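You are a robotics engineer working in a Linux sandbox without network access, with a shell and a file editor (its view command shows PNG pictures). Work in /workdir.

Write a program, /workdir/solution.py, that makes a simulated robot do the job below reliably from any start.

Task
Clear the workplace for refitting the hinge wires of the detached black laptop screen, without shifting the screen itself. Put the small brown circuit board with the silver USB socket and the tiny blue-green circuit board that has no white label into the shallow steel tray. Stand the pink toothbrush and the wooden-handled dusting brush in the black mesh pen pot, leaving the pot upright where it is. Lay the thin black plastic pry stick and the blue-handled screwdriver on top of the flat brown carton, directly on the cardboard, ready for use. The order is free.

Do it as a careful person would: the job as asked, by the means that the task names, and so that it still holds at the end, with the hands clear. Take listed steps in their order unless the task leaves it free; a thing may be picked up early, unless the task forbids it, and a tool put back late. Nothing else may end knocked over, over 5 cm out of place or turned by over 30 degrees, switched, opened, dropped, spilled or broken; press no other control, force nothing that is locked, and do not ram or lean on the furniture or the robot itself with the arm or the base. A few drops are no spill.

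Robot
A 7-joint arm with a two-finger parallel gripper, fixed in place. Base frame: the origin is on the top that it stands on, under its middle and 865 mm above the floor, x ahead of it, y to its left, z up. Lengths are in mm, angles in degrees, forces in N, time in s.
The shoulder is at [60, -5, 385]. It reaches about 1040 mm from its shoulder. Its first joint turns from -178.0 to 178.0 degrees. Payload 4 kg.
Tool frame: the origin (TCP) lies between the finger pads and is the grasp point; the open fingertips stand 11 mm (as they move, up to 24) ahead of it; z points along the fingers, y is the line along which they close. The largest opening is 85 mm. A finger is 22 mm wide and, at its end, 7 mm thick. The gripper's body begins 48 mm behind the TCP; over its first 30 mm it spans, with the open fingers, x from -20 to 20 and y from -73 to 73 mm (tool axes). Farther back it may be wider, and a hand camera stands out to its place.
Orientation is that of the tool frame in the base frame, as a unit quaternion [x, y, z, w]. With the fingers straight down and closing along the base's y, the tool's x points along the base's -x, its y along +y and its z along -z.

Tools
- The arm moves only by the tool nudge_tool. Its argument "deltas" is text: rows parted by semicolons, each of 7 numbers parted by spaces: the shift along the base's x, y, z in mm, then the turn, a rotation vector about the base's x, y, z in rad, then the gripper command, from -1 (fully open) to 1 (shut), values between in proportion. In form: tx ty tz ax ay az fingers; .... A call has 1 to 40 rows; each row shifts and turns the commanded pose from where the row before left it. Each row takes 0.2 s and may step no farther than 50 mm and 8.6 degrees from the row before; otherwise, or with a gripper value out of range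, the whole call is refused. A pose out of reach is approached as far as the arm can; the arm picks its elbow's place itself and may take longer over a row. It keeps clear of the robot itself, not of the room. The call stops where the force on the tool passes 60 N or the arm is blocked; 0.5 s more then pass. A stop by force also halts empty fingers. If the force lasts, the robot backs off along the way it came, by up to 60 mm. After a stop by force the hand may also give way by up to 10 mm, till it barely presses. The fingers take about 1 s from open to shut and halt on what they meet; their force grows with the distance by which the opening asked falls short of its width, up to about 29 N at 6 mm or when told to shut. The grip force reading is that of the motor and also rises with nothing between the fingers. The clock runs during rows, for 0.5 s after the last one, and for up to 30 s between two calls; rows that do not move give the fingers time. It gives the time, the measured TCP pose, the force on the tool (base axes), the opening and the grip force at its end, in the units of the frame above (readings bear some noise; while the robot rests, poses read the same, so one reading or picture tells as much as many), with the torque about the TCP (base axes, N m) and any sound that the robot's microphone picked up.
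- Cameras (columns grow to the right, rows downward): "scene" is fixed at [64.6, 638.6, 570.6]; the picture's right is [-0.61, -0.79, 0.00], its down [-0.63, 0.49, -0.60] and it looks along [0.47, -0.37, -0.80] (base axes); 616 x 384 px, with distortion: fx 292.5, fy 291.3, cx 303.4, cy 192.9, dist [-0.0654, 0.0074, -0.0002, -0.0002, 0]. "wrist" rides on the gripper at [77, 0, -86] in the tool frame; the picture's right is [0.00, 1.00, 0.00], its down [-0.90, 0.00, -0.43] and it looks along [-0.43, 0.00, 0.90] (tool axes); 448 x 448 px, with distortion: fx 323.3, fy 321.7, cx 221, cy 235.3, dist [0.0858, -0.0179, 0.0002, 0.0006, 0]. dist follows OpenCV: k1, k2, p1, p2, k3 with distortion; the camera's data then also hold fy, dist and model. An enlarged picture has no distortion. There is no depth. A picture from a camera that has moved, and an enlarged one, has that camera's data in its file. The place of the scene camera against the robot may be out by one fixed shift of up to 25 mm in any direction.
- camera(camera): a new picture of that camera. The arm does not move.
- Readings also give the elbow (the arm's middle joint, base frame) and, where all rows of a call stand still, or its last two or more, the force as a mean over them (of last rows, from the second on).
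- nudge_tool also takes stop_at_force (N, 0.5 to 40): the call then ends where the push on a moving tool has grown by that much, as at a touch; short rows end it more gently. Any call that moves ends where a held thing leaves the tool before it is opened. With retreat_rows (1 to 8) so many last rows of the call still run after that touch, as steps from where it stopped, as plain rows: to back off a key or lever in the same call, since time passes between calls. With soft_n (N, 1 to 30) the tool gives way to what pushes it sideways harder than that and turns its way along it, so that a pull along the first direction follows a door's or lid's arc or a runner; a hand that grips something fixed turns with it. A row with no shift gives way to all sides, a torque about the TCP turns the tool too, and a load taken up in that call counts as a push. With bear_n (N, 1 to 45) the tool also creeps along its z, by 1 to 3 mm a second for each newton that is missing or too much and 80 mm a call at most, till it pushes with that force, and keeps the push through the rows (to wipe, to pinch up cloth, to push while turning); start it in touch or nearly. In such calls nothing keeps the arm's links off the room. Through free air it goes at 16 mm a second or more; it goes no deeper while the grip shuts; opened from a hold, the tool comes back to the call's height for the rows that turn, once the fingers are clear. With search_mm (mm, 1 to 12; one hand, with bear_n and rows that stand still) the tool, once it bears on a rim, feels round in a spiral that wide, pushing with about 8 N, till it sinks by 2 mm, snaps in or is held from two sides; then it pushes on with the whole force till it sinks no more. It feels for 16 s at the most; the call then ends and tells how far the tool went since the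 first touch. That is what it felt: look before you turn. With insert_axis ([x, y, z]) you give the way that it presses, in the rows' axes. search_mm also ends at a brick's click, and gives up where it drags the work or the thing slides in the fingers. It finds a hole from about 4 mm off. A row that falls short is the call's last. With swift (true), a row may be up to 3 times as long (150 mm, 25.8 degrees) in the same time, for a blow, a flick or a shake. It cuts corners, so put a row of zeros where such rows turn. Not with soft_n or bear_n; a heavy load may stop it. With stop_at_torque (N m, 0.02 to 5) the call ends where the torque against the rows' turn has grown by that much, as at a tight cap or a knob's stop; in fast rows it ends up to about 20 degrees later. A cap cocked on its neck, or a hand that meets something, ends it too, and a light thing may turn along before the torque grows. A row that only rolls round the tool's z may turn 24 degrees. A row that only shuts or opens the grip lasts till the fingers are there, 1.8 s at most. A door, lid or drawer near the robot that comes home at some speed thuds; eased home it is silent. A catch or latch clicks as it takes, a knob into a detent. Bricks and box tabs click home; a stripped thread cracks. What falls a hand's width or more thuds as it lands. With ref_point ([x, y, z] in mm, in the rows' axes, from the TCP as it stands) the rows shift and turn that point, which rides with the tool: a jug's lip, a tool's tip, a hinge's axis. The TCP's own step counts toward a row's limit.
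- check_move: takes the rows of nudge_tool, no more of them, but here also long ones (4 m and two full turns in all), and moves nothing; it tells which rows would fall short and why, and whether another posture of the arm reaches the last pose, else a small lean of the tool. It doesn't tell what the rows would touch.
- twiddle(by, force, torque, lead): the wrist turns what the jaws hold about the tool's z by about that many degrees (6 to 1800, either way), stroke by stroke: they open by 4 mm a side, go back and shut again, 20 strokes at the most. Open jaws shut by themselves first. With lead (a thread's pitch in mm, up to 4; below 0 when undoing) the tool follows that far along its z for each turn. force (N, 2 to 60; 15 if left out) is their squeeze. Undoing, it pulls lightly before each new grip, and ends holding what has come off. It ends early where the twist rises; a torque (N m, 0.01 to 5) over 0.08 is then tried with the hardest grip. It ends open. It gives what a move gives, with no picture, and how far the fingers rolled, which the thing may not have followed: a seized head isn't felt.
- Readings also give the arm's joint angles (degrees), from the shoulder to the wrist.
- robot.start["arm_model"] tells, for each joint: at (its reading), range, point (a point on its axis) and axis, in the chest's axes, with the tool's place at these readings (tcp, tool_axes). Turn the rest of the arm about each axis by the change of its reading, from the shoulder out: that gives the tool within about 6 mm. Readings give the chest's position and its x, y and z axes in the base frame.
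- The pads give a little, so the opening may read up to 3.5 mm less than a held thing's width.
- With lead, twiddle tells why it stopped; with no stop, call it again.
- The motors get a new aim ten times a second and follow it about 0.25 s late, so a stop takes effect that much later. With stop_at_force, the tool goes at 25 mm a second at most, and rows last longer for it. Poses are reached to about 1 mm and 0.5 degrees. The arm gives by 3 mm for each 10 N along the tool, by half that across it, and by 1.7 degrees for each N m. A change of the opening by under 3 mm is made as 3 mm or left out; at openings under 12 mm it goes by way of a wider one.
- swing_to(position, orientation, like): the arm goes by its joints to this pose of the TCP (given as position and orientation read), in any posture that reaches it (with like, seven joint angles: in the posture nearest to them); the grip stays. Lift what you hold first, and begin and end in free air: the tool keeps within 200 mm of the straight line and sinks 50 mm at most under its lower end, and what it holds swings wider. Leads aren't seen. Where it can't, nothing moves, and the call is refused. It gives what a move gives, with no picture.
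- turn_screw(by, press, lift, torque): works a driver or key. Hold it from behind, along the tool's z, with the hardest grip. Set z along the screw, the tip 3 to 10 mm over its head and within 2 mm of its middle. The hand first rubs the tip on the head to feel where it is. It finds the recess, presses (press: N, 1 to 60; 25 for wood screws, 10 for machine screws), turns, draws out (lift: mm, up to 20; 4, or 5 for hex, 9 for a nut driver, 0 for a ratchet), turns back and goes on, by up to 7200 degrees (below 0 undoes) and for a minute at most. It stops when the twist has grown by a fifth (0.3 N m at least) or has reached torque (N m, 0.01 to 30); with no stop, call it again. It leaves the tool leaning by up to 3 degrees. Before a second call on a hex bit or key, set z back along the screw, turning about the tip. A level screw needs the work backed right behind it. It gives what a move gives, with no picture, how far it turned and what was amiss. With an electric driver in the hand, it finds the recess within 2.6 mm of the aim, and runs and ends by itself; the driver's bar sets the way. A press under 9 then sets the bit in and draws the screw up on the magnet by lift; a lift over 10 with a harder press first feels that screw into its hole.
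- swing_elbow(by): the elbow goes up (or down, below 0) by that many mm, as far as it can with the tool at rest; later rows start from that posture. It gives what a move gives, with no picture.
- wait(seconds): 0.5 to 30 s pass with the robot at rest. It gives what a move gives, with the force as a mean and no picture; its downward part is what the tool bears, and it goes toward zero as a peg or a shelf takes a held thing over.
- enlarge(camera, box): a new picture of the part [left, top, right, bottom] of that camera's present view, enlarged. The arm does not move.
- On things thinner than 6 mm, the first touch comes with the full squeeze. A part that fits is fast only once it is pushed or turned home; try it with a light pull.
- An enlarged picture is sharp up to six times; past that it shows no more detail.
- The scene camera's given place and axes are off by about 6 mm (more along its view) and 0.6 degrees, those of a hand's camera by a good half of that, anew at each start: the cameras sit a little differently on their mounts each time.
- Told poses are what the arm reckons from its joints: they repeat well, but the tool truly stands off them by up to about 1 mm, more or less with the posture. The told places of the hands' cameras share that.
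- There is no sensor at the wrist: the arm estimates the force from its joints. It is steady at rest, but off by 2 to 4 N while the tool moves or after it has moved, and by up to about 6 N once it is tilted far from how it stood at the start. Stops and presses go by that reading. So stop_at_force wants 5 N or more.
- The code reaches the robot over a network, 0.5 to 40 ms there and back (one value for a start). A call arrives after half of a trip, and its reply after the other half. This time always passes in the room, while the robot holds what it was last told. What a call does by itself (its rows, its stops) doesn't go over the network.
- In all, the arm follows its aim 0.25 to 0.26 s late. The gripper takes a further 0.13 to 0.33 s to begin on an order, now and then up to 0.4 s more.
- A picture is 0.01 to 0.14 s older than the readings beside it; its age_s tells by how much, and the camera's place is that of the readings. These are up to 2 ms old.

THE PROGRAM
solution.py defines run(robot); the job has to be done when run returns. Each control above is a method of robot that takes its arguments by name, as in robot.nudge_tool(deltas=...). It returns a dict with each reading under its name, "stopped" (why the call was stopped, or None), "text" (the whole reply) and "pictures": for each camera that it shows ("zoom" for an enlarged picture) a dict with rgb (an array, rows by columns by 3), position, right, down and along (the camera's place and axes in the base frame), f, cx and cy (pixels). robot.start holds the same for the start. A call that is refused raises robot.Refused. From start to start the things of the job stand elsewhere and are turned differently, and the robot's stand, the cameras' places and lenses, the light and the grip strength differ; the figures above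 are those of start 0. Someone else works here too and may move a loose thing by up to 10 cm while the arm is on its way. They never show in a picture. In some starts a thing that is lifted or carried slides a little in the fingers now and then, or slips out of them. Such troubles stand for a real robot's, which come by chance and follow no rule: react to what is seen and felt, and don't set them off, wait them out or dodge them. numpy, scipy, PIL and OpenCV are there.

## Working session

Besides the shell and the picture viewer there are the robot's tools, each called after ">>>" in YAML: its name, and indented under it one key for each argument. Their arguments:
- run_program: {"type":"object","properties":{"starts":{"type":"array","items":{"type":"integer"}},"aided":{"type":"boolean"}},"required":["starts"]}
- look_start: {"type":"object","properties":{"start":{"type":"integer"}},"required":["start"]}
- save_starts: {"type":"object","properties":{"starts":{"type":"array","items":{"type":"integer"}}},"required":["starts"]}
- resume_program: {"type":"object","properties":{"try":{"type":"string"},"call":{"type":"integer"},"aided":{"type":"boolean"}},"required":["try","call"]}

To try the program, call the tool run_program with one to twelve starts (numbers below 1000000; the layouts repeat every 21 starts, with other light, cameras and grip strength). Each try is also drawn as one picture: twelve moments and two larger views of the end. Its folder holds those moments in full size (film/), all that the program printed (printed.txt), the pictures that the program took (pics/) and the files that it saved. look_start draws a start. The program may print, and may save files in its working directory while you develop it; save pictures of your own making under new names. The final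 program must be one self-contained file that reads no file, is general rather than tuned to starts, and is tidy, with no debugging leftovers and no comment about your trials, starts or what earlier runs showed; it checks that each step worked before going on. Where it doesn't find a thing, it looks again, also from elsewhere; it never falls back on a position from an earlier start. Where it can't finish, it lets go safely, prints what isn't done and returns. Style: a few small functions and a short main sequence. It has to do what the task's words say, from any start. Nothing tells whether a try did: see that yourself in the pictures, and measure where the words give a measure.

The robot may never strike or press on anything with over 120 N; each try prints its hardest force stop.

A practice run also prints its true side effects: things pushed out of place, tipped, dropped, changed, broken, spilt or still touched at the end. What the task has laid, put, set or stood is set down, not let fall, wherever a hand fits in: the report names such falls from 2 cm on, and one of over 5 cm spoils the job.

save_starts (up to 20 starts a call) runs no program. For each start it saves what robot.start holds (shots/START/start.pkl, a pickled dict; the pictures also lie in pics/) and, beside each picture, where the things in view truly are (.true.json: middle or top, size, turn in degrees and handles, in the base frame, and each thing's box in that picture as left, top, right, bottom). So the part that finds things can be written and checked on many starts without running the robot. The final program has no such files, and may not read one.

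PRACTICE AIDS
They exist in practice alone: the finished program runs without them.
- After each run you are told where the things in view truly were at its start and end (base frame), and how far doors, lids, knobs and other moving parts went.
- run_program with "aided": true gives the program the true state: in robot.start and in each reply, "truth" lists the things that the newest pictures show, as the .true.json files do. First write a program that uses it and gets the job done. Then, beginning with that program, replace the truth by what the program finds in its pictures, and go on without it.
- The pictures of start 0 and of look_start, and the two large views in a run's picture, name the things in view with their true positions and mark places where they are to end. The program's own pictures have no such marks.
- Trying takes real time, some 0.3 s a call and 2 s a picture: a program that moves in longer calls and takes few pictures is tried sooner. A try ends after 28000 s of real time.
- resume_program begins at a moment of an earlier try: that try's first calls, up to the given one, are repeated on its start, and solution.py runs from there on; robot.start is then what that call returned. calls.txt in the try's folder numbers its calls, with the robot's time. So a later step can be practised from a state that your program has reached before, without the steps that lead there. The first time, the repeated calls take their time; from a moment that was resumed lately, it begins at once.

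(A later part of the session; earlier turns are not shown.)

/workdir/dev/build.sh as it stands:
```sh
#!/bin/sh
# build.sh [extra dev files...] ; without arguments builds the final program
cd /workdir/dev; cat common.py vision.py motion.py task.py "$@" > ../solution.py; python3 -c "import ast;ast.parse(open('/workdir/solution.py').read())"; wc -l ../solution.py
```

```bash
cd /workdir && dev/build.sh && awk 'length>120' solution.py | wc -l && grep -n -i -E "truth|harness|open\(|debug|trial|start [0-9]" solution.py; tail -22 solution.py; mkdir -p dev/bak046 && cp dev/common.py dev/vision.py dev/motion.py dev/task.py dev/bak046/ && cp solution.py dev/bak046/solution.py
```

```text
1092 ../solution.py
0
                settled = goal == "pot" or attempt >= 2
            if settled and self.is_done(name):
                return
            self.eye.disturbed.add(name)


def run(robot):
    worker, left = Worker(robot), list(THINGS)
    try:
        worker.explore()
        for _ in range(2):
            for name in left:
                worker.see_to(name)
            left = [name for name in reversed(THINGS) if not worker.is_done(name)][::-1]
            if not left:
                break
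    except worker.troubles as trouble:
        print(trouble)
        worker.free_hand()
    with suppress(*worker.troubles):
        worker.arm.withdraw()
    print("Not done: " + ", ".join(f"the {name} is not in its place" for name in left) if left else "All done.")
```

>>> run_program:
  starts: [111,112,113,114,115,116,117,118,119,120]

```text
start 111: the program ran to its end; ended at 454 s after 282 calls; force stops 0; side effects: none; picture: runs/046_start111/film.png
truly, at the start (base frame, mm): brown USB socket board middle [672.0, -316.0, -61.0], turned -83.0 degrees; screw tray top [645.0, 257.0, -121.0], turned 20.0 degrees; small green circuit board middle [737.0, -6.0, -69.0], turned -38.0 degrees; steel screw tray middle [645.0, 257.0, -118.0], turned 20.0 degrees; pink toothbrush middle [567.0, -40.0, -63.0], turned 44.0 degrees; pen pot middle [820.0, 377.0, -75.0], turned -45.0 degrees; dusting brush middle [557.0, -117.0, -64.0], turned 37.0 degrees; plastic pry stick middle [780.0, 174.0, -123.0], turned 46.0 degrees; flat carton middle [641.0, -78.0, -98.0], turned -45.0 degrees; small cross screwdriver middle [755.0, 196.0, -119.0], turned 49.0 degrees; foam can cap middle [447.0, 13.0, 157.0], turned 39.0 degrees; foam cleaner can middle [447.0, 13.0, 40.0], turned 39.0 degrees; curved tweezers leg middle [663.0, -31.0, -66.0], turned to -0.0 degrees (shut 0.0, open 3.0); rubber bumper middle [534.0, 0.0, -69.0], turned -58.0 degrees; curved tweezers middle [664.0, -32.0, -69.0], turned -75.0 degrees; steel bracket middle [507.0, 73.0, -69.0], turned 20.0 degrees
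truly, at the end (base frame, mm): brown USB socket board middle [665.0, 268.0, -118.0], turned 20.0 degrees; screw tray top [647.0, 259.0, -121.0], turned 20.0 degrees; small green circuit board middle [626.0, 249.0, -119.0], turned -39.0 degrees; steel screw tray middle [647.0, 259.0, -118.0], turned 20.0 degrees; pink toothbrush middle [824.0, 405.0, -35.0], turned 25.0 degrees; pen pot middle [820.0, 377.0, -75.0], turned -45.0 degrees; dusting brush middle [840.0, 388.0, -36.0], turned 28.0 degrees; plastic pry stick middle [682.0, 37.0, -68.0], turned -45.0 degrees; flat carton middle [641.0, -78.0, -98.0], turned -45.0 degrees; small cross screwdriver middle [607.0, -8.0, -65.0], turned -75.0 degrees; foam can cap middle [447.0, 13.0, 157.0], turned 39.0 degrees; foam cleaner can middle [447.0, 13.0, 40.0], turned 39.0 degrees; steel bracket middle [507.0, 73.0, -69.0], turned 20.0 degrees; small star screwdriver middle [739.0, 219.0, -119.0], turned 43.0 degrees; wireless card middle [693.0, 382.0, -124.0], turned -39.0 degrees; spare memory module middle [735.0, 354.0, -124.0], turned -45.0 degrees
truly, parts that move: curved tweezers leg turns from 0 (shut) to 3 (open) degrees: -0 at the start, -0 to -0 on the way, -0 at the end; straight tweezers leg turns from 0 (shut) to 3 (open) degrees: -0 at the start, -0 to -0 on the way, -0 at the end; near hinge inner screw turns from 0 (shut) to 720 (open) degrees: 0 at the start, 0 to 0 on the way, 0 at the end; near hinge outer screw turns from 0 (shut) to 720 (open) degrees: 0 at the start, 0 to 0 on the way, 0 at the end; near hinge arm turns from 0 (shut) to 120 (open) degrees: 0 at the start, 0 to 0 on the way, 0 at the end
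blue-green board: the blue-green board slipped out
blue-green board: the fingers missed the blue-green board
All done.

start 112: the program ran to its end; ended at 438 s after 285 calls; force stops 0; side effects: none; picture: runs/046_start112/film.png
truly, at the start (base frame, mm): brown USB socket board middle [558.0, -270.0, -61.0], turned 140.0 degrees; screw tray top [531.0, 340.0, -121.0], turned -8.0 degrees; small green circuit board middle [686.0, 5.0, -69.0], turned -41.0 degrees; steel screw tray middle [531.0, 340.0, -118.0], turned -8.0 degrees; pink toothbrush middle [497.0, -40.0, -63.0], turned 44.0 degrees; pen pot middle [749.0, 378.0, -75.0], turned -45.0 degrees; dusting brush middle [487.0, -116.0, -64.0], turned 37.0 degrees; plastic pry stick middle [710.0, 174.0, -123.0], turned 46.0 degrees; flat carton middle [571.0, -78.0, -98.0], turned -45.0 degrees; small cross screwdriver middle [684.0, 196.0, -119.0], turned 49.0 degrees; screen panel middle [641.0, -210.0, -66.0], turned -45.0 degrees; detached screen housing middle [642.0, -210.0, -66.0], turned -45.0 degrees; foam can cap middle [377.0, 13.0, 157.0], turned 39.0 degrees; curved tweezers leg middle [592.0, -31.0, -66.0], turned to -0.0 degrees (shut 0.0, open 3.0); curved tweezers middle [593.0, -31.0, -69.0], turned -75.0 degrees; short curled black aerial wire middle [664.0, -325.0, -62.0]
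truly, at the end (base frame, mm): brown USB socket board middle [509.0, 342.0, -118.0], turned 172.0 degrees; screw tray top [531.0, 341.0, -121.0], turned -8.0 degrees; small green circuit board middle [546.0, 339.0, -119.0], turned -100.0 degrees; steel screw tray middle [531.0, 341.0, -118.0], turned -8.0 degrees; pink toothbrush middle [775.0, 369.0, -36.0], turned 25.0 degrees; pen pot middle [750.0, 378.0, -75.0], turned -45.0 degrees; dusting brush middle [769.0, 391.0, -36.0], turned 27.0 degrees; plastic pry stick middle [610.0, 38.0, -68.0], turned -45.0 degrees; flat carton middle [571.0, -78.0, -98.0], turned -45.0 degrees; small cross screwdriver middle [543.0, -14.0, -65.0], turned -75.0 degrees; foam can cap middle [377.0, 13.0, 157.0], turned 39.0 degrees; foam cleaner can middle [377.0, 13.0, 40.0], turned 39.0 degrees; steel bracket middle [436.0, 73.0, -69.0], turned 20.0 degrees
truly, parts that move: curved tweezers leg turns from 0 (shut) to 3 (open) degrees: -0 at the start, -0 to -0 on the way, -0 at the end; straight tweezers leg turns from 0 (shut) to 3 (open) degrees: -0 at the start, -0 to -0 on the way, -0 at the end; near hinge arm turns from 0 (shut) to 120 (open) degrees: 0 at the start, 0 to 0 on the way, 0 at the end; near hinge inner screw turns from 0 (shut) to 720 (open) degrees: 0 at the start, 0 to 0 on the way, 0 at the end; near hinge outer screw turns from 0 (shut) to 720 (open) degrees: 0 at the start, 0 to 0 on the way, 0 at the end
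dusting brush: the dusting brush slipped out
toothbrush: the toothbrush slipped out
All done.

start 113: the program ran to its end; ended at 429 s after 268 calls; force stops 0; side effects: none; picture: runs/046_start113/film.png
truly, at the start (base frame, mm): brown USB socket board middle [681.0, -286.0, -61.0], turned -25.0 degrees; screw tray top [479.0, 247.0, -121.0], turned 161.0 degrees; small green circuit board middle [587.0, 46.0, -69.0], turned -158.0 degrees; steel screw tray middle [479.0, 247.0, -118.0], turned 161.0 degrees; pink toothbrush middle [532.0, -76.0, -63.0], turned 44.0 degrees; pen pot middle [785.0, 342.0, -75.0], turned -45.0 degrees; dusting brush middle [522.0, -152.0, -64.0], turned 37.0 degrees; plastic pry stick middle [745.0, 139.0, -123.0], turned 46.0 degrees; flat carton middle [606.0, -113.0, -98.0], turned -45.0 degrees; small cross screwdriver middle [720.0, 160.0, -119.0], turned 49.0 degrees; foam can cap middle [412.0, -22.0, 157.0], turned 39.0 degrees; foam cleaner can middle [412.0, -22.0, 40.0], turned 39.0 degrees; rubber bumper middle [499.0, -35.0, -69.0], turned -58.0 degrees; steel bracket middle [471.0, 37.0, -69.0], turned 20.0 degrees; curved tweezers leg middle [627.0, -66.0, -66.0], turned to -0.0 degrees (shut 0.0, open 3.0); curved tweezers middle [628.0, -67.0, -69.0], turned -75.0 degrees
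truly, at the end (base frame, mm): brown USB socket board middle [460.0, 257.0, -118.0], turned 70.0 degrees; screw tray top [480.0, 248.0, -121.0], turned 161.0 degrees; small green circuit board middle [496.0, 242.0, -119.0], turned -109.0 degrees; steel screw tray middle [480.0, 248.0, -118.0], turned 161.0 degrees; pink toothbrush middle [789.0, 370.0, -36.0], turned 30.0 degrees; pen pot middle [785.0, 343.0, -75.0], turned -45.0 degrees; dusting brush middle [805.0, 353.0, -36.0], turned 30.0 degrees; plastic pry stick middle [645.0, 3.0, -67.0], turned -45.0 degrees; flat carton middle [606.0, -113.0, -98.0], turned -45.0 degrees; small cross screwdriver middle [570.0, -41.0, -65.0], turned -75.0 degrees; foam cleaner can middle [412.0, -22.0, 40.0], turned 39.0 degrees; steel bracket middle [471.0, 37.0, -69.0], turned 20.0 degrees
truly, parts that move: curved tweezers leg turns from 0 (shut) to 3 (open) degrees: -0 at the start, -0 to -0 on the way, -0 at the end; far hinge arm turns from 0 (shut) to 120 (open) degrees: 0 at the start, 0 to 0 on the way, 0 at the end; near hinge inner screw turns from 0 (shut) to 720 (open) degrees: 0 at the start, 0 to 0 on the way, 0 at the end; near hinge outer screw turns from 0 (shut) to 720 (open) degrees: 0 at the start, 0 to 0 on the way, 0 at the end; near hinge arm turns from 0 (shut) to 120 (open) degrees: 0 at the start, 0 to 0 on the way, 0 at the end; straight tweezers leg turns from 0 (shut) to 3 (open) degrees: -0 at the start, -0 to 0.1 on the way, -0 at the end
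dusting brush: the dusting brush slipped out
pry stick: the pry stick slipped out
pry stick: the pry stick slipped out
All done.

start 114: the program ran to its end; ended at 336 s after 214 calls; force stops 0; side effects: none; picture: runs/046_start114/film.png
truly, at the start (base frame, mm): brown USB socket board middle [708.0, -216.0, -61.0], turned -31.0 degrees; screw tray top [650.0, 479.0, -121.0], turned 0.0 degrees; small green circuit board middle [639.0, 13.0, -69.0], turned 100.0 degrees; steel screw tray middle [650.0, 479.0, -118.0], turned 0.0 degrees; pink toothbrush middle [497.0, -40.0, -63.0], turned 44.0 degrees; pen pot middle [749.0, 378.0, -75.0], turned -45.0 degrees; dusting brush middle [487.0, -116.0, -64.0], turned 37.0 degrees; plastic pry stick middle [710.0, 174.0, -123.0], turned 46.0 degrees; flat carton middle [571.0, -78.0, -98.0], turned -45.0 degrees; small cross screwdriver middle [546.0, 232.0, -119.0], turned -20.0 degrees; foam can cap middle [377.0, 13.0, 157.0], turned 39.0 degrees; foam cleaner can middle [377.0, 13.0, 40.0], turned 39.0 degrees; steel bracket middle [436.0, 73.0, -69.0], turned 20.0 degrees; rubber bumper middle [463.0, 0.0, -69.0], turned -58.0 degrees; small star screwdriver middle [668.0, 220.0, -119.0], turned 43.0 degrees
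truly, at the end (base frame, mm): brown USB socket board middle [627.0, 479.0, -118.0], turned 90.0 degrees; screw tray top [649.0, 480.0, -121.0], turned 0.0 degrees; small green circuit board middle [673.0, 481.0, -119.0], turned 90.0 degrees; steel screw tray middle [649.0, 480.0, -118.0], turned 0.0 degrees; pink toothbrush middle [752.0, 406.0, -35.0], turned 28.0 degrees; pen pot middle [749.0, 378.0, -75.0], turned -45.0 degrees; dusting brush middle [768.0, 389.0, -36.0], turned 29.0 degrees; plastic pry stick middle [516.0, 45.0, -68.0], turned 15.0 degrees; flat carton middle [571.0, -78.0, -98.0], turned -45.0 degrees; small cross screwdriver middle [501.0, -73.0, -65.0], turned -45.0 degrees; wireless card middle [622.0, 382.0, -124.0], turned -39.0 degrees; spare memory module middle [665.0, 354.0, -124.0], turned -45.0 degrees
truly, parts that move: curved tweezers leg turns from 0 (shut) to 3 (open) degrees: -0 at the start, -0 to -0 on the way, -0 at the end; far hinge inner screw turns from 0 (shut) to 720 (open) degrees: 0 at the start, 0 to 0 on the way, 0 at the end; far hinge arm turns from 0 (shut) to 120 (open) degrees: 0 at the start, 0 to 0 on the way, 0 at the end; straight tweezers leg turns from 0 (shut) to 3 (open) degrees: -0 at the start, -0 to -0 on the way, -0 at the end
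All done.

start 115: the program ran to its end; ended at 368 s after 216 calls; force stops 0; side effects: none; picture: runs/046_start115/film.png
truly, at the start (base frame, mm): brown USB socket board middle [596.0, 425.0, -61.0], turned 105.0 degrees; screw tray top [165.0, 612.0, -121.0], turned -76.0 degrees; small green circuit board middle [322.0, 479.0, -69.0], turned -132.0 degrees; steel screw tray middle [165.0, 612.0, -118.0], turned -76.0 degrees; pink toothbrush middle [380.0, 373.0, -63.0], turned 89.0 degrees; pen pot middle [263.0, 847.0, -75.0], turned 0.0 degrees; dusting brush middle [427.0, 312.0, -64.0], turned 82.0 degrees; plastic pry stick middle [379.0, 675.0, -123.0], turned 91.0 degrees; flat carton middle [458.0, 398.0, -98.0], turned 0.0 degrees; small cross screwdriver middle [346.0, 672.0, -119.0], turned 94.0 degrees; foam can cap middle [257.0, 326.0, 157.0], turned 84.0 degrees; foam cleaner can middle [257.0, 326.0, 40.0], turned 84.0 degrees; steel bracket middle [257.0, 410.0, -69.0], turned 65.0 degrees; curved tweezers leg middle [441.0, 447.0, -66.0], turned to -0.0 degrees (shut 0.0, open 3.0); curved tweezers middle [442.0, 447.0, -69.0], turned -30.0 degrees; screen panel middle [602.0, 355.0, -66.0], turned 0.0 degrees
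truly, at the end (base frame, mm): brown USB socket board middle [155.0, 633.0, -118.0], turned 104.0 degrees; screw tray top [164.0, 612.0, -121.0], turned -76.0 degrees; small green circuit board middle [168.0, 589.0, -119.0], turned -166.0 degrees; steel screw tray middle [164.0, 612.0, -118.0], turned -76.0 degrees; pink toothbrush middle [245.0, 868.0, -35.0], turned 77.0 degrees; pen pot middle [263.0, 847.0, -75.0], turned 0.0 degrees; dusting brush middle [268.0, 869.0, -36.0], turned 79.0 degrees; plastic pry stick middle [403.0, 507.0, -68.0], turned -1.0 degrees; flat carton middle [459.0, 399.0, -98.0], turned 0.0 degrees; small cross screwdriver middle [392.0, 423.0, -65.0], turned -30.0 degrees; foam cleaner can middle [257.0, 326.0, 40.0], turned 84.0 degrees; steel bracket middle [257.0, 410.0, -69.0], turned 65.0 degrees
truly, parts that move: curved tweezers leg turns from 0 (shut) to 3 (open) degrees: -0 at the start, -0 to -0 on the way, -0 at the end; straight tweezers leg turns from 0 (shut) to 3 (open) degrees: -0 at the start, -0 to -0 on the way, -0 at the end; far hinge arm turns from 0 (shut) to 120 (open) degrees: 0 at the start, 0 to 0 on the way, 0 at the end; far hinge inner screw turns from 0 (shut) to 720 (open) degrees: 0 at the start, 0 to 0 on the way, 0 at the end; far hinge outer screw turns from 0 (shut) to 720 (open) degrees: 0 at the start, 0 to 0 on the way, 0 at the end
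All done.

start 116: the program ran to its end; ended at 324 s after 209 calls; force stops 0; side effects: none; picture: runs/046_start116/film.png
truly, at the start (base frame, mm): brown USB socket board middle [595.0, -353.0, -61.0], turned 78.0 degrees; screw tray top [544.0, 309.0, -121.0], turned -135.0 degrees; small green circuit board middle [662.0, -60.0, -69.0], turned 40.0 degrees; steel screw tray middle [544.0, 309.0, -118.0], turned -135.0 degrees; pink toothbrush middle [497.0, -111.0, -63.0], turned 44.0 degrees; pen pot middle [749.0, 307.0, -75.0], turned -45.0 degrees; dusting brush middle [487.0, -187.0, -64.0], turned 37.0 degrees; plastic pry stick middle [710.0, 104.0, -123.0], turned 46.0 degrees; flat carton middle [571.0, -148.0, -98.0], turned -45.0 degrees; small cross screwdriver middle [684.0, 125.0, -119.0], turned 49.0 degrees; foam can cap middle [377.0, -57.0, 157.0], turned 39.0 degrees; wireless card middle [622.0, 311.0, -124.0], turned -39.0 degrees; foam cleaner can middle [377.0, -57.0, 40.0], turned 39.0 degrees; steel bracket middle [436.0, 2.0, -69.0], turned 20.0 degrees; spare memory module middle [665.0, 283.0, -124.0], turned -45.0 degrees
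truly, at the end (base frame, mm): brown USB socket board middle [559.0, 330.0, -118.0], turned 135.0 degrees; screw tray top [544.0, 310.0, -121.0], turned -135.0 degrees; small green circuit board middle [527.0, 294.0, -119.0], turned 135.0 degrees; steel screw tray middle [544.0, 310.0, -118.0], turned -135.0 degrees; pink toothbrush middle [756.0, 335.0, -35.0], turned 26.0 degrees; pen pot middle [749.0, 307.0, -75.0], turned -45.0 degrees; dusting brush middle [770.0, 315.0, -36.0], turned 25.0 degrees; plastic pry stick middle [515.0, -25.0, -68.0], turned 14.0 degrees; flat carton middle [571.0, -148.0, -98.0], turned -45.0 degrees; small cross screwdriver middle [500.0, -143.0, -65.0], turned -45.0 degrees; foam can cap middle [377.0, -57.0, 157.0], turned 39.0 degrees; wireless card middle [622.0, 311.0, -124.0], turned -39.0 degrees; spare memory module middle [665.0, 283.0, -124.0], turned -45.0 degrees
truly, parts that move: curved tweezers leg turns from 0 (shut) to 3 (open) degrees: -0 at the start, -0 to -0 on the way, -0 at the end; near hinge arm turns from 0 (shut) to 120 (open) degrees: 0 at the start, 0 to 0 on the way, 0 at the end; near hinge inner screw turns from 0 (shut) to 720 (open) degrees: 0 at the start, 0 to 0 on the way, 0 at the end; near hinge outer screw turns from 0 (shut) to 720 (open) degrees: 0 at the start, 0 to 0 on the way, 0 at the end; straight tweezers leg turns from 0 (shut) to 3 (open) degrees: -0 at the start, -0 to -0 on the way, -0 at the end
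All done.

start 117: the program ran to its end; ended at 441 s after 273 calls; force stops 0; side effects: none; picture: runs/046_start117/film.png
truly, at the start (base frame, mm): brown USB socket board middle [673.0, 292.0, -61.0], turned 133.0 degrees; screw tray top [209.0, 548.0, -121.0], turned -169.0 degrees; small green circuit board middle [358.0, 382.0, -69.0], turned 130.0 degrees; steel screw tray middle [209.0, 548.0, -118.0], turned -169.0 degrees; pink toothbrush middle [430.0, 323.0, -63.0], turned 89.0 degrees; pen pot middle [313.0, 797.0, -75.0], turned 0.0 degrees; dusting brush middle [477.0, 262.0, -64.0], turned 82.0 degrees; plastic pry stick middle [429.0, 625.0, -123.0], turned 91.0 degrees; flat carton middle [508.0, 348.0, -98.0], turned 0.0 degrees; small cross screwdriver middle [396.0, 622.0, -119.0], turned 94.0 degrees; foam can cap middle [307.0, 276.0, 157.0], turned 84.0 degrees; foam cleaner can middle [307.0, 276.0, 40.0], turned 84.0 degrees; rubber bumper middle [378.0, 328.0, -69.0], turned -13.0 degrees; curved tweezers leg middle [491.0, 397.0, -66.0], turned to -0.0 degrees (shut 0.0, open 3.0); curved tweezers middle [492.0, 397.0, -69.0], turned -30.0 degrees; steel bracket middle [307.0, 360.0, -69.0], turned 65.0 degrees
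truly, at the end (base frame, mm): brown USB socket board middle [187.0, 544.0, -118.0], turned 100.0 degrees; screw tray top [209.0, 548.0, -121.0], turned -169.0 degrees; small green circuit board middle [225.0, 551.0, -119.0], turned 101.0 degrees; steel screw tray middle [209.0, 548.0, -118.0], turned -169.0 degrees; pink toothbrush middle [295.0, 818.0, -37.0], turned 75.0 degrees; pen pot middle [313.0, 797.0, -75.0], turned 0.0 degrees; dusting brush middle [320.0, 818.0, -36.0], turned 75.0 degrees; plastic pry stick middle [383.0, 394.0, -68.0], turned 60.0 degrees; flat carton middle [509.0, 349.0, -98.0], turned 0.0 degrees; small cross screwdriver middle [456.0, 289.0, -65.0], turned 0.0 degrees; foam cleaner can middle [307.0, 276.0, 40.0], turned 84.0 degrees; steel bracket middle [307.0, 360.0, -69.0], turned 65.0 degrees
truly, parts that move: curved tweezers leg turns from 0 (shut) to 3 (open) degrees: -0 at the start, -0 to -0 on the way, -0 at the end; near hinge arm turns from 0 (shut) to 120 (open) degrees: 0 at the start, 0 to 0 on the way, 0 at the end; near hinge inner screw turns from 0 (shut) to 720 (open) degrees: 0 at the start, 0 to 0 on the way, 0 at the end; near hinge outer screw turns from 0 (shut) to 720 (open) degrees: 0 at the start, 0 to 0 on the way, 0 at the end; straight tweezers leg turns from 0 (shut) to 3 (open) degrees: -0 at the start, -0 to -0 on the way, -0 at the end
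blue-green board: the blue-green board slipped out
All done.

start 118: the program ran to its end; ended at 345 s after 216 calls; force stops 0; side effects: none; picture: runs/046_start118/film.png
truly, at the start (base frame, mm): brown USB socket board middle [704.0, -167.0, -61.0], turned -125.0 degrees; screw tray top [605.0, 270.0, -121.0], turned -27.0 degrees; small green circuit board middle [621.0, 120.0, -69.0], turned -68.0 degrees; steel screw tray middle [605.0, 270.0, -118.0], turned -27.0 degrees; pink toothbrush middle [567.0, -40.0, -63.0], turned 44.0 degrees; pen pot middle [820.0, 377.0, -75.0], turned -45.0 degrees; dusting brush middle [557.0, -117.0, -64.0], turned 37.0 degrees; plastic pry stick middle [780.0, 174.0, -123.0], turned 46.0 degrees; flat carton middle [641.0, -78.0, -98.0], turned -45.0 degrees; small cross screwdriver middle [755.0, 196.0, -119.0], turned 49.0 degrees; foam can cap middle [447.0, 13.0, 157.0], turned 39.0 degrees; foam cleaner can middle [447.0, 13.0, 40.0], turned 39.0 degrees; near hinge arm middle [691.0, -368.0, -61.0], turned to 0.0 degrees (shut 0.0, open 120.0); screen panel middle [712.0, -210.0, -66.0], turned -45.0 degrees; detached screen housing middle [712.0, -210.0, -66.0], turned -45.0 degrees; rubber bumper middle [534.0, 0.0, -69.0], turned -58.0 degrees
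truly, at the end (base frame, mm): brown USB socket board middle [587.0, 283.0, -118.0], turned 62.0 degrees; screw tray top [606.0, 271.0, -121.0], turned -27.0 degrees; small green circuit board middle [621.0, 265.0, -119.0], turned -119.0 degrees; steel screw tray middle [606.0, 271.0, -118.0], turned -27.0 degrees; pink toothbrush middle [827.0, 404.0, -36.0], turned 27.0 degrees; pen pot middle [821.0, 378.0, -75.0], turned -45.0 degrees; dusting brush middle [842.0, 385.0, -36.0], turned 25.0 degrees; plastic pry stick middle [587.0, 44.0, -68.0], turned 15.0 degrees; flat carton middle [641.0, -78.0, -98.0], turned -45.0 degrees; small cross screwdriver middle [570.0, -75.0, -65.0], turned -45.0 degrees; foam can cap middle [447.0, 13.0, 157.0], turned 39.0 degrees; foam cleaner can middle [447.0, 13.0, 40.0], turned 39.0 degrees; steel bracket middle [507.0, 73.0, -69.0], turned 20.0 degrees
truly, parts that move: near hinge arm turns from 0 (shut) to 120 (open) degrees: 0 at the start, 0 to 0 on the way, 0 at the end; curved tweezers leg turns from 0 (shut) to 3 (open) degrees: -0 at the start, -0 to -0 on the way, -0 at the end; far hinge arm turns from 0 (shut) to 120 (open) degrees: 0 at the start, 0 to 0 on the way, 0 at the end; straight tweezers leg turns from 0 (shut) to 3 (open) degrees: -0 at the start, -0 to -0 on the way, -0 at the end
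All done.

start 119: the program ran to its end; ended at 403 s after 251 calls; force stops 0; side effects: none; picture: runs/046_start119/film.png
truly, at the start (base frame, mm): brown USB socket board middle [699.0, -204.0, -61.0], turned -175.0 degrees; screw tray top [573.0, 319.0, -121.0], turned -120.0 degrees; small green circuit board middle [688.0, -48.0, -69.0], turned -130.0 degrees; steel screw tray middle [573.0, 319.0, -118.0], turned -120.0 degrees; pink toothbrush middle [532.0, -76.0, -63.0], turned 44.0 degrees; pen pot middle [785.0, 342.0, -75.0], turned -45.0 degrees; dusting brush middle [522.0, -152.0, -64.0], turned 37.0 degrees; plastic pry stick middle [584.0, 171.0, -123.0], turned -46.0 degrees; flat carton middle [606.0, -113.0, -98.0], turned -45.0 degrees; small cross screwdriver middle [720.0, 160.0, -119.0], turned 49.0 degrees; foam can cap middle [412.0, -22.0, 157.0], turned 39.0 degrees; foam cleaner can middle [412.0, -22.0, 40.0], turned 39.0 degrees; rubber bumper middle [499.0, -35.0, -69.0], turned -58.0 degrees; curved tweezers leg middle [627.0, -66.0, -66.0], turned to -0.0 degrees (shut 0.0, open 3.0); curved tweezers middle [628.0, -67.0, -69.0], turned -75.0 degrees; screen panel middle [677.0, -245.0, -66.0], turned -45.0 degrees
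truly, at the end (base frame, mm): brown USB socket board middle [564.0, 301.0, -118.0], turned -119.0 degrees; screw tray top [573.0, 320.0, -121.0], turned -119.0 degrees; small green circuit board middle [582.0, 339.0, -119.0], turned -30.0 degrees; steel screw tray middle [573.0, 320.0, -118.0], turned -119.0 degrees; pink toothbrush middle [792.0, 369.0, -36.0], turned 27.0 degrees; pen pot middle [785.0, 342.0, -75.0], turned -45.0 degrees; dusting brush middle [806.0, 350.0, -36.0], turned 23.0 degrees; plastic pry stick middle [550.0, 9.0, -68.0], turned 15.0 degrees; flat carton middle [606.0, -113.0, -98.0], turned -45.0 degrees; small cross screwdriver middle [536.0, -110.0, -65.0], turned -45.0 degrees; foam can cap middle [412.0, -22.0, 157.0], turned 39.0 degrees; foam cleaner can middle [412.0, -22.0, 40.0], turned 39.0 degrees; wireless card middle [658.0, 346.0, -124.0], turned -39.0 degrees; steel bracket middle [471.0, 37.0, -69.0], turned 20.0 degrees
truly, parts that move: curved tweezers leg turns from 0 (shut) to 3 (open) degrees: -0 at the start, -0 to -0 on the way, -0 at the end; straight tweezers leg turns from 0 (shut) to 3 (open) degrees: -0 at the start, -0 to -0 on the way, -0 at the end; far hinge arm turns from 0 (shut) to 120 (open) degrees: 0 at the start, 0 to 0 on the way, 0 at the end; far hinge inner screw turns from 0 (shut) to 720 (open) degrees: 0 at the start, 0 to 0 on the way, 0 at the end; far hinge outer screw turns from 0 (shut) to 720 (open) degrees: 0 at the start, 0 to 0 on the way, 0 at the end
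All done.

start 120: the program ran to its end; ended at 351 s after 224 calls; force stops 0; side effects: none; picture: runs/046_start120/film.png
truly, at the start (base frame, mm): screw tray top [643.0, 347.0, -121.0], turned 161.0 degrees; small green circuit board middle [718.0, 115.0, -69.0], turned 118.0 degrees; steel screw tray middle [643.0, 347.0, -118.0], turned 161.0 degrees; pink toothbrush middle [603.0, -5.0, -63.0], turned 44.0 degrees; pen pot middle [855.0, 413.0, -75.0], turned -45.0 degrees; dusting brush middle [593.0, -81.0, -64.0], turned 37.0 degrees; plastic pry stick middle [800.0, 210.0, -123.0], turned 28.0 degrees; flat carton middle [677.0, -42.0, -98.0], turned -45.0 degrees; small cross screwdriver middle [582.0, 297.0, -119.0], turned 130.0 degrees; foam can cap middle [483.0, 49.0, 157.0], turned 39.0 degrees; foam cleaner can middle [483.0, 49.0, 40.0], turned 39.0 degrees; steel bracket middle [542.0, 108.0, -69.0], turned 20.0 degrees; curved tweezers middle [699.0, 4.0, -69.0], turned -75.0 degrees; curved tweezers leg middle [698.0, 5.0, -66.0], turned to -0.0 degrees (shut 0.0, open 3.0)
truly, at the end (base frame, mm): brown USB socket board middle [625.0, 361.0, -118.0], turned 70.0 degrees; screw tray top [645.0, 348.0, -121.0], turned 161.0 degrees; small green circuit board middle [662.0, 342.0, -119.0], turned 71.0 degrees; steel screw tray middle [645.0, 348.0, -118.0], turned 161.0 degrees; pink toothbrush middle [859.0, 441.0, -36.0], turned 26.0 degrees; pen pot middle [855.0, 413.0, -75.0], turned -45.0 degrees; dusting brush middle [874.0, 424.0, -36.0], turned 27.0 degrees; plastic pry stick middle [718.0, 73.0, -68.0], turned -45.0 degrees; flat carton middle [677.0, -42.0, -98.0], turned -45.0 degrees; small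 cross screwdriver middle [607.0, 29.0, -65.0], turned -135.0 degrees; foam can cap middle [483.0, 49.0, 157.0], turned 39.0 degrees; foam cleaner can middle [483.0, 49.0, 40.0], turned 39.0 degrees; steel bracket middle [542.0, 108.0, -69.0], turned 20.0 degrees; wireless card middle [728.0, 417.0, -124.0], turned -39.0 degrees
truly, parts that move: curved tweezers leg turns from 0 (shut) to 3 (open) degrees: -0 at the start, -0 to -0 on the way, -0 at the end; straight tweezers leg turns from 0 (shut) to 3 (open) degrees: -0 at the start, -0 to -0 on the way, -0 at the end
All done.
```

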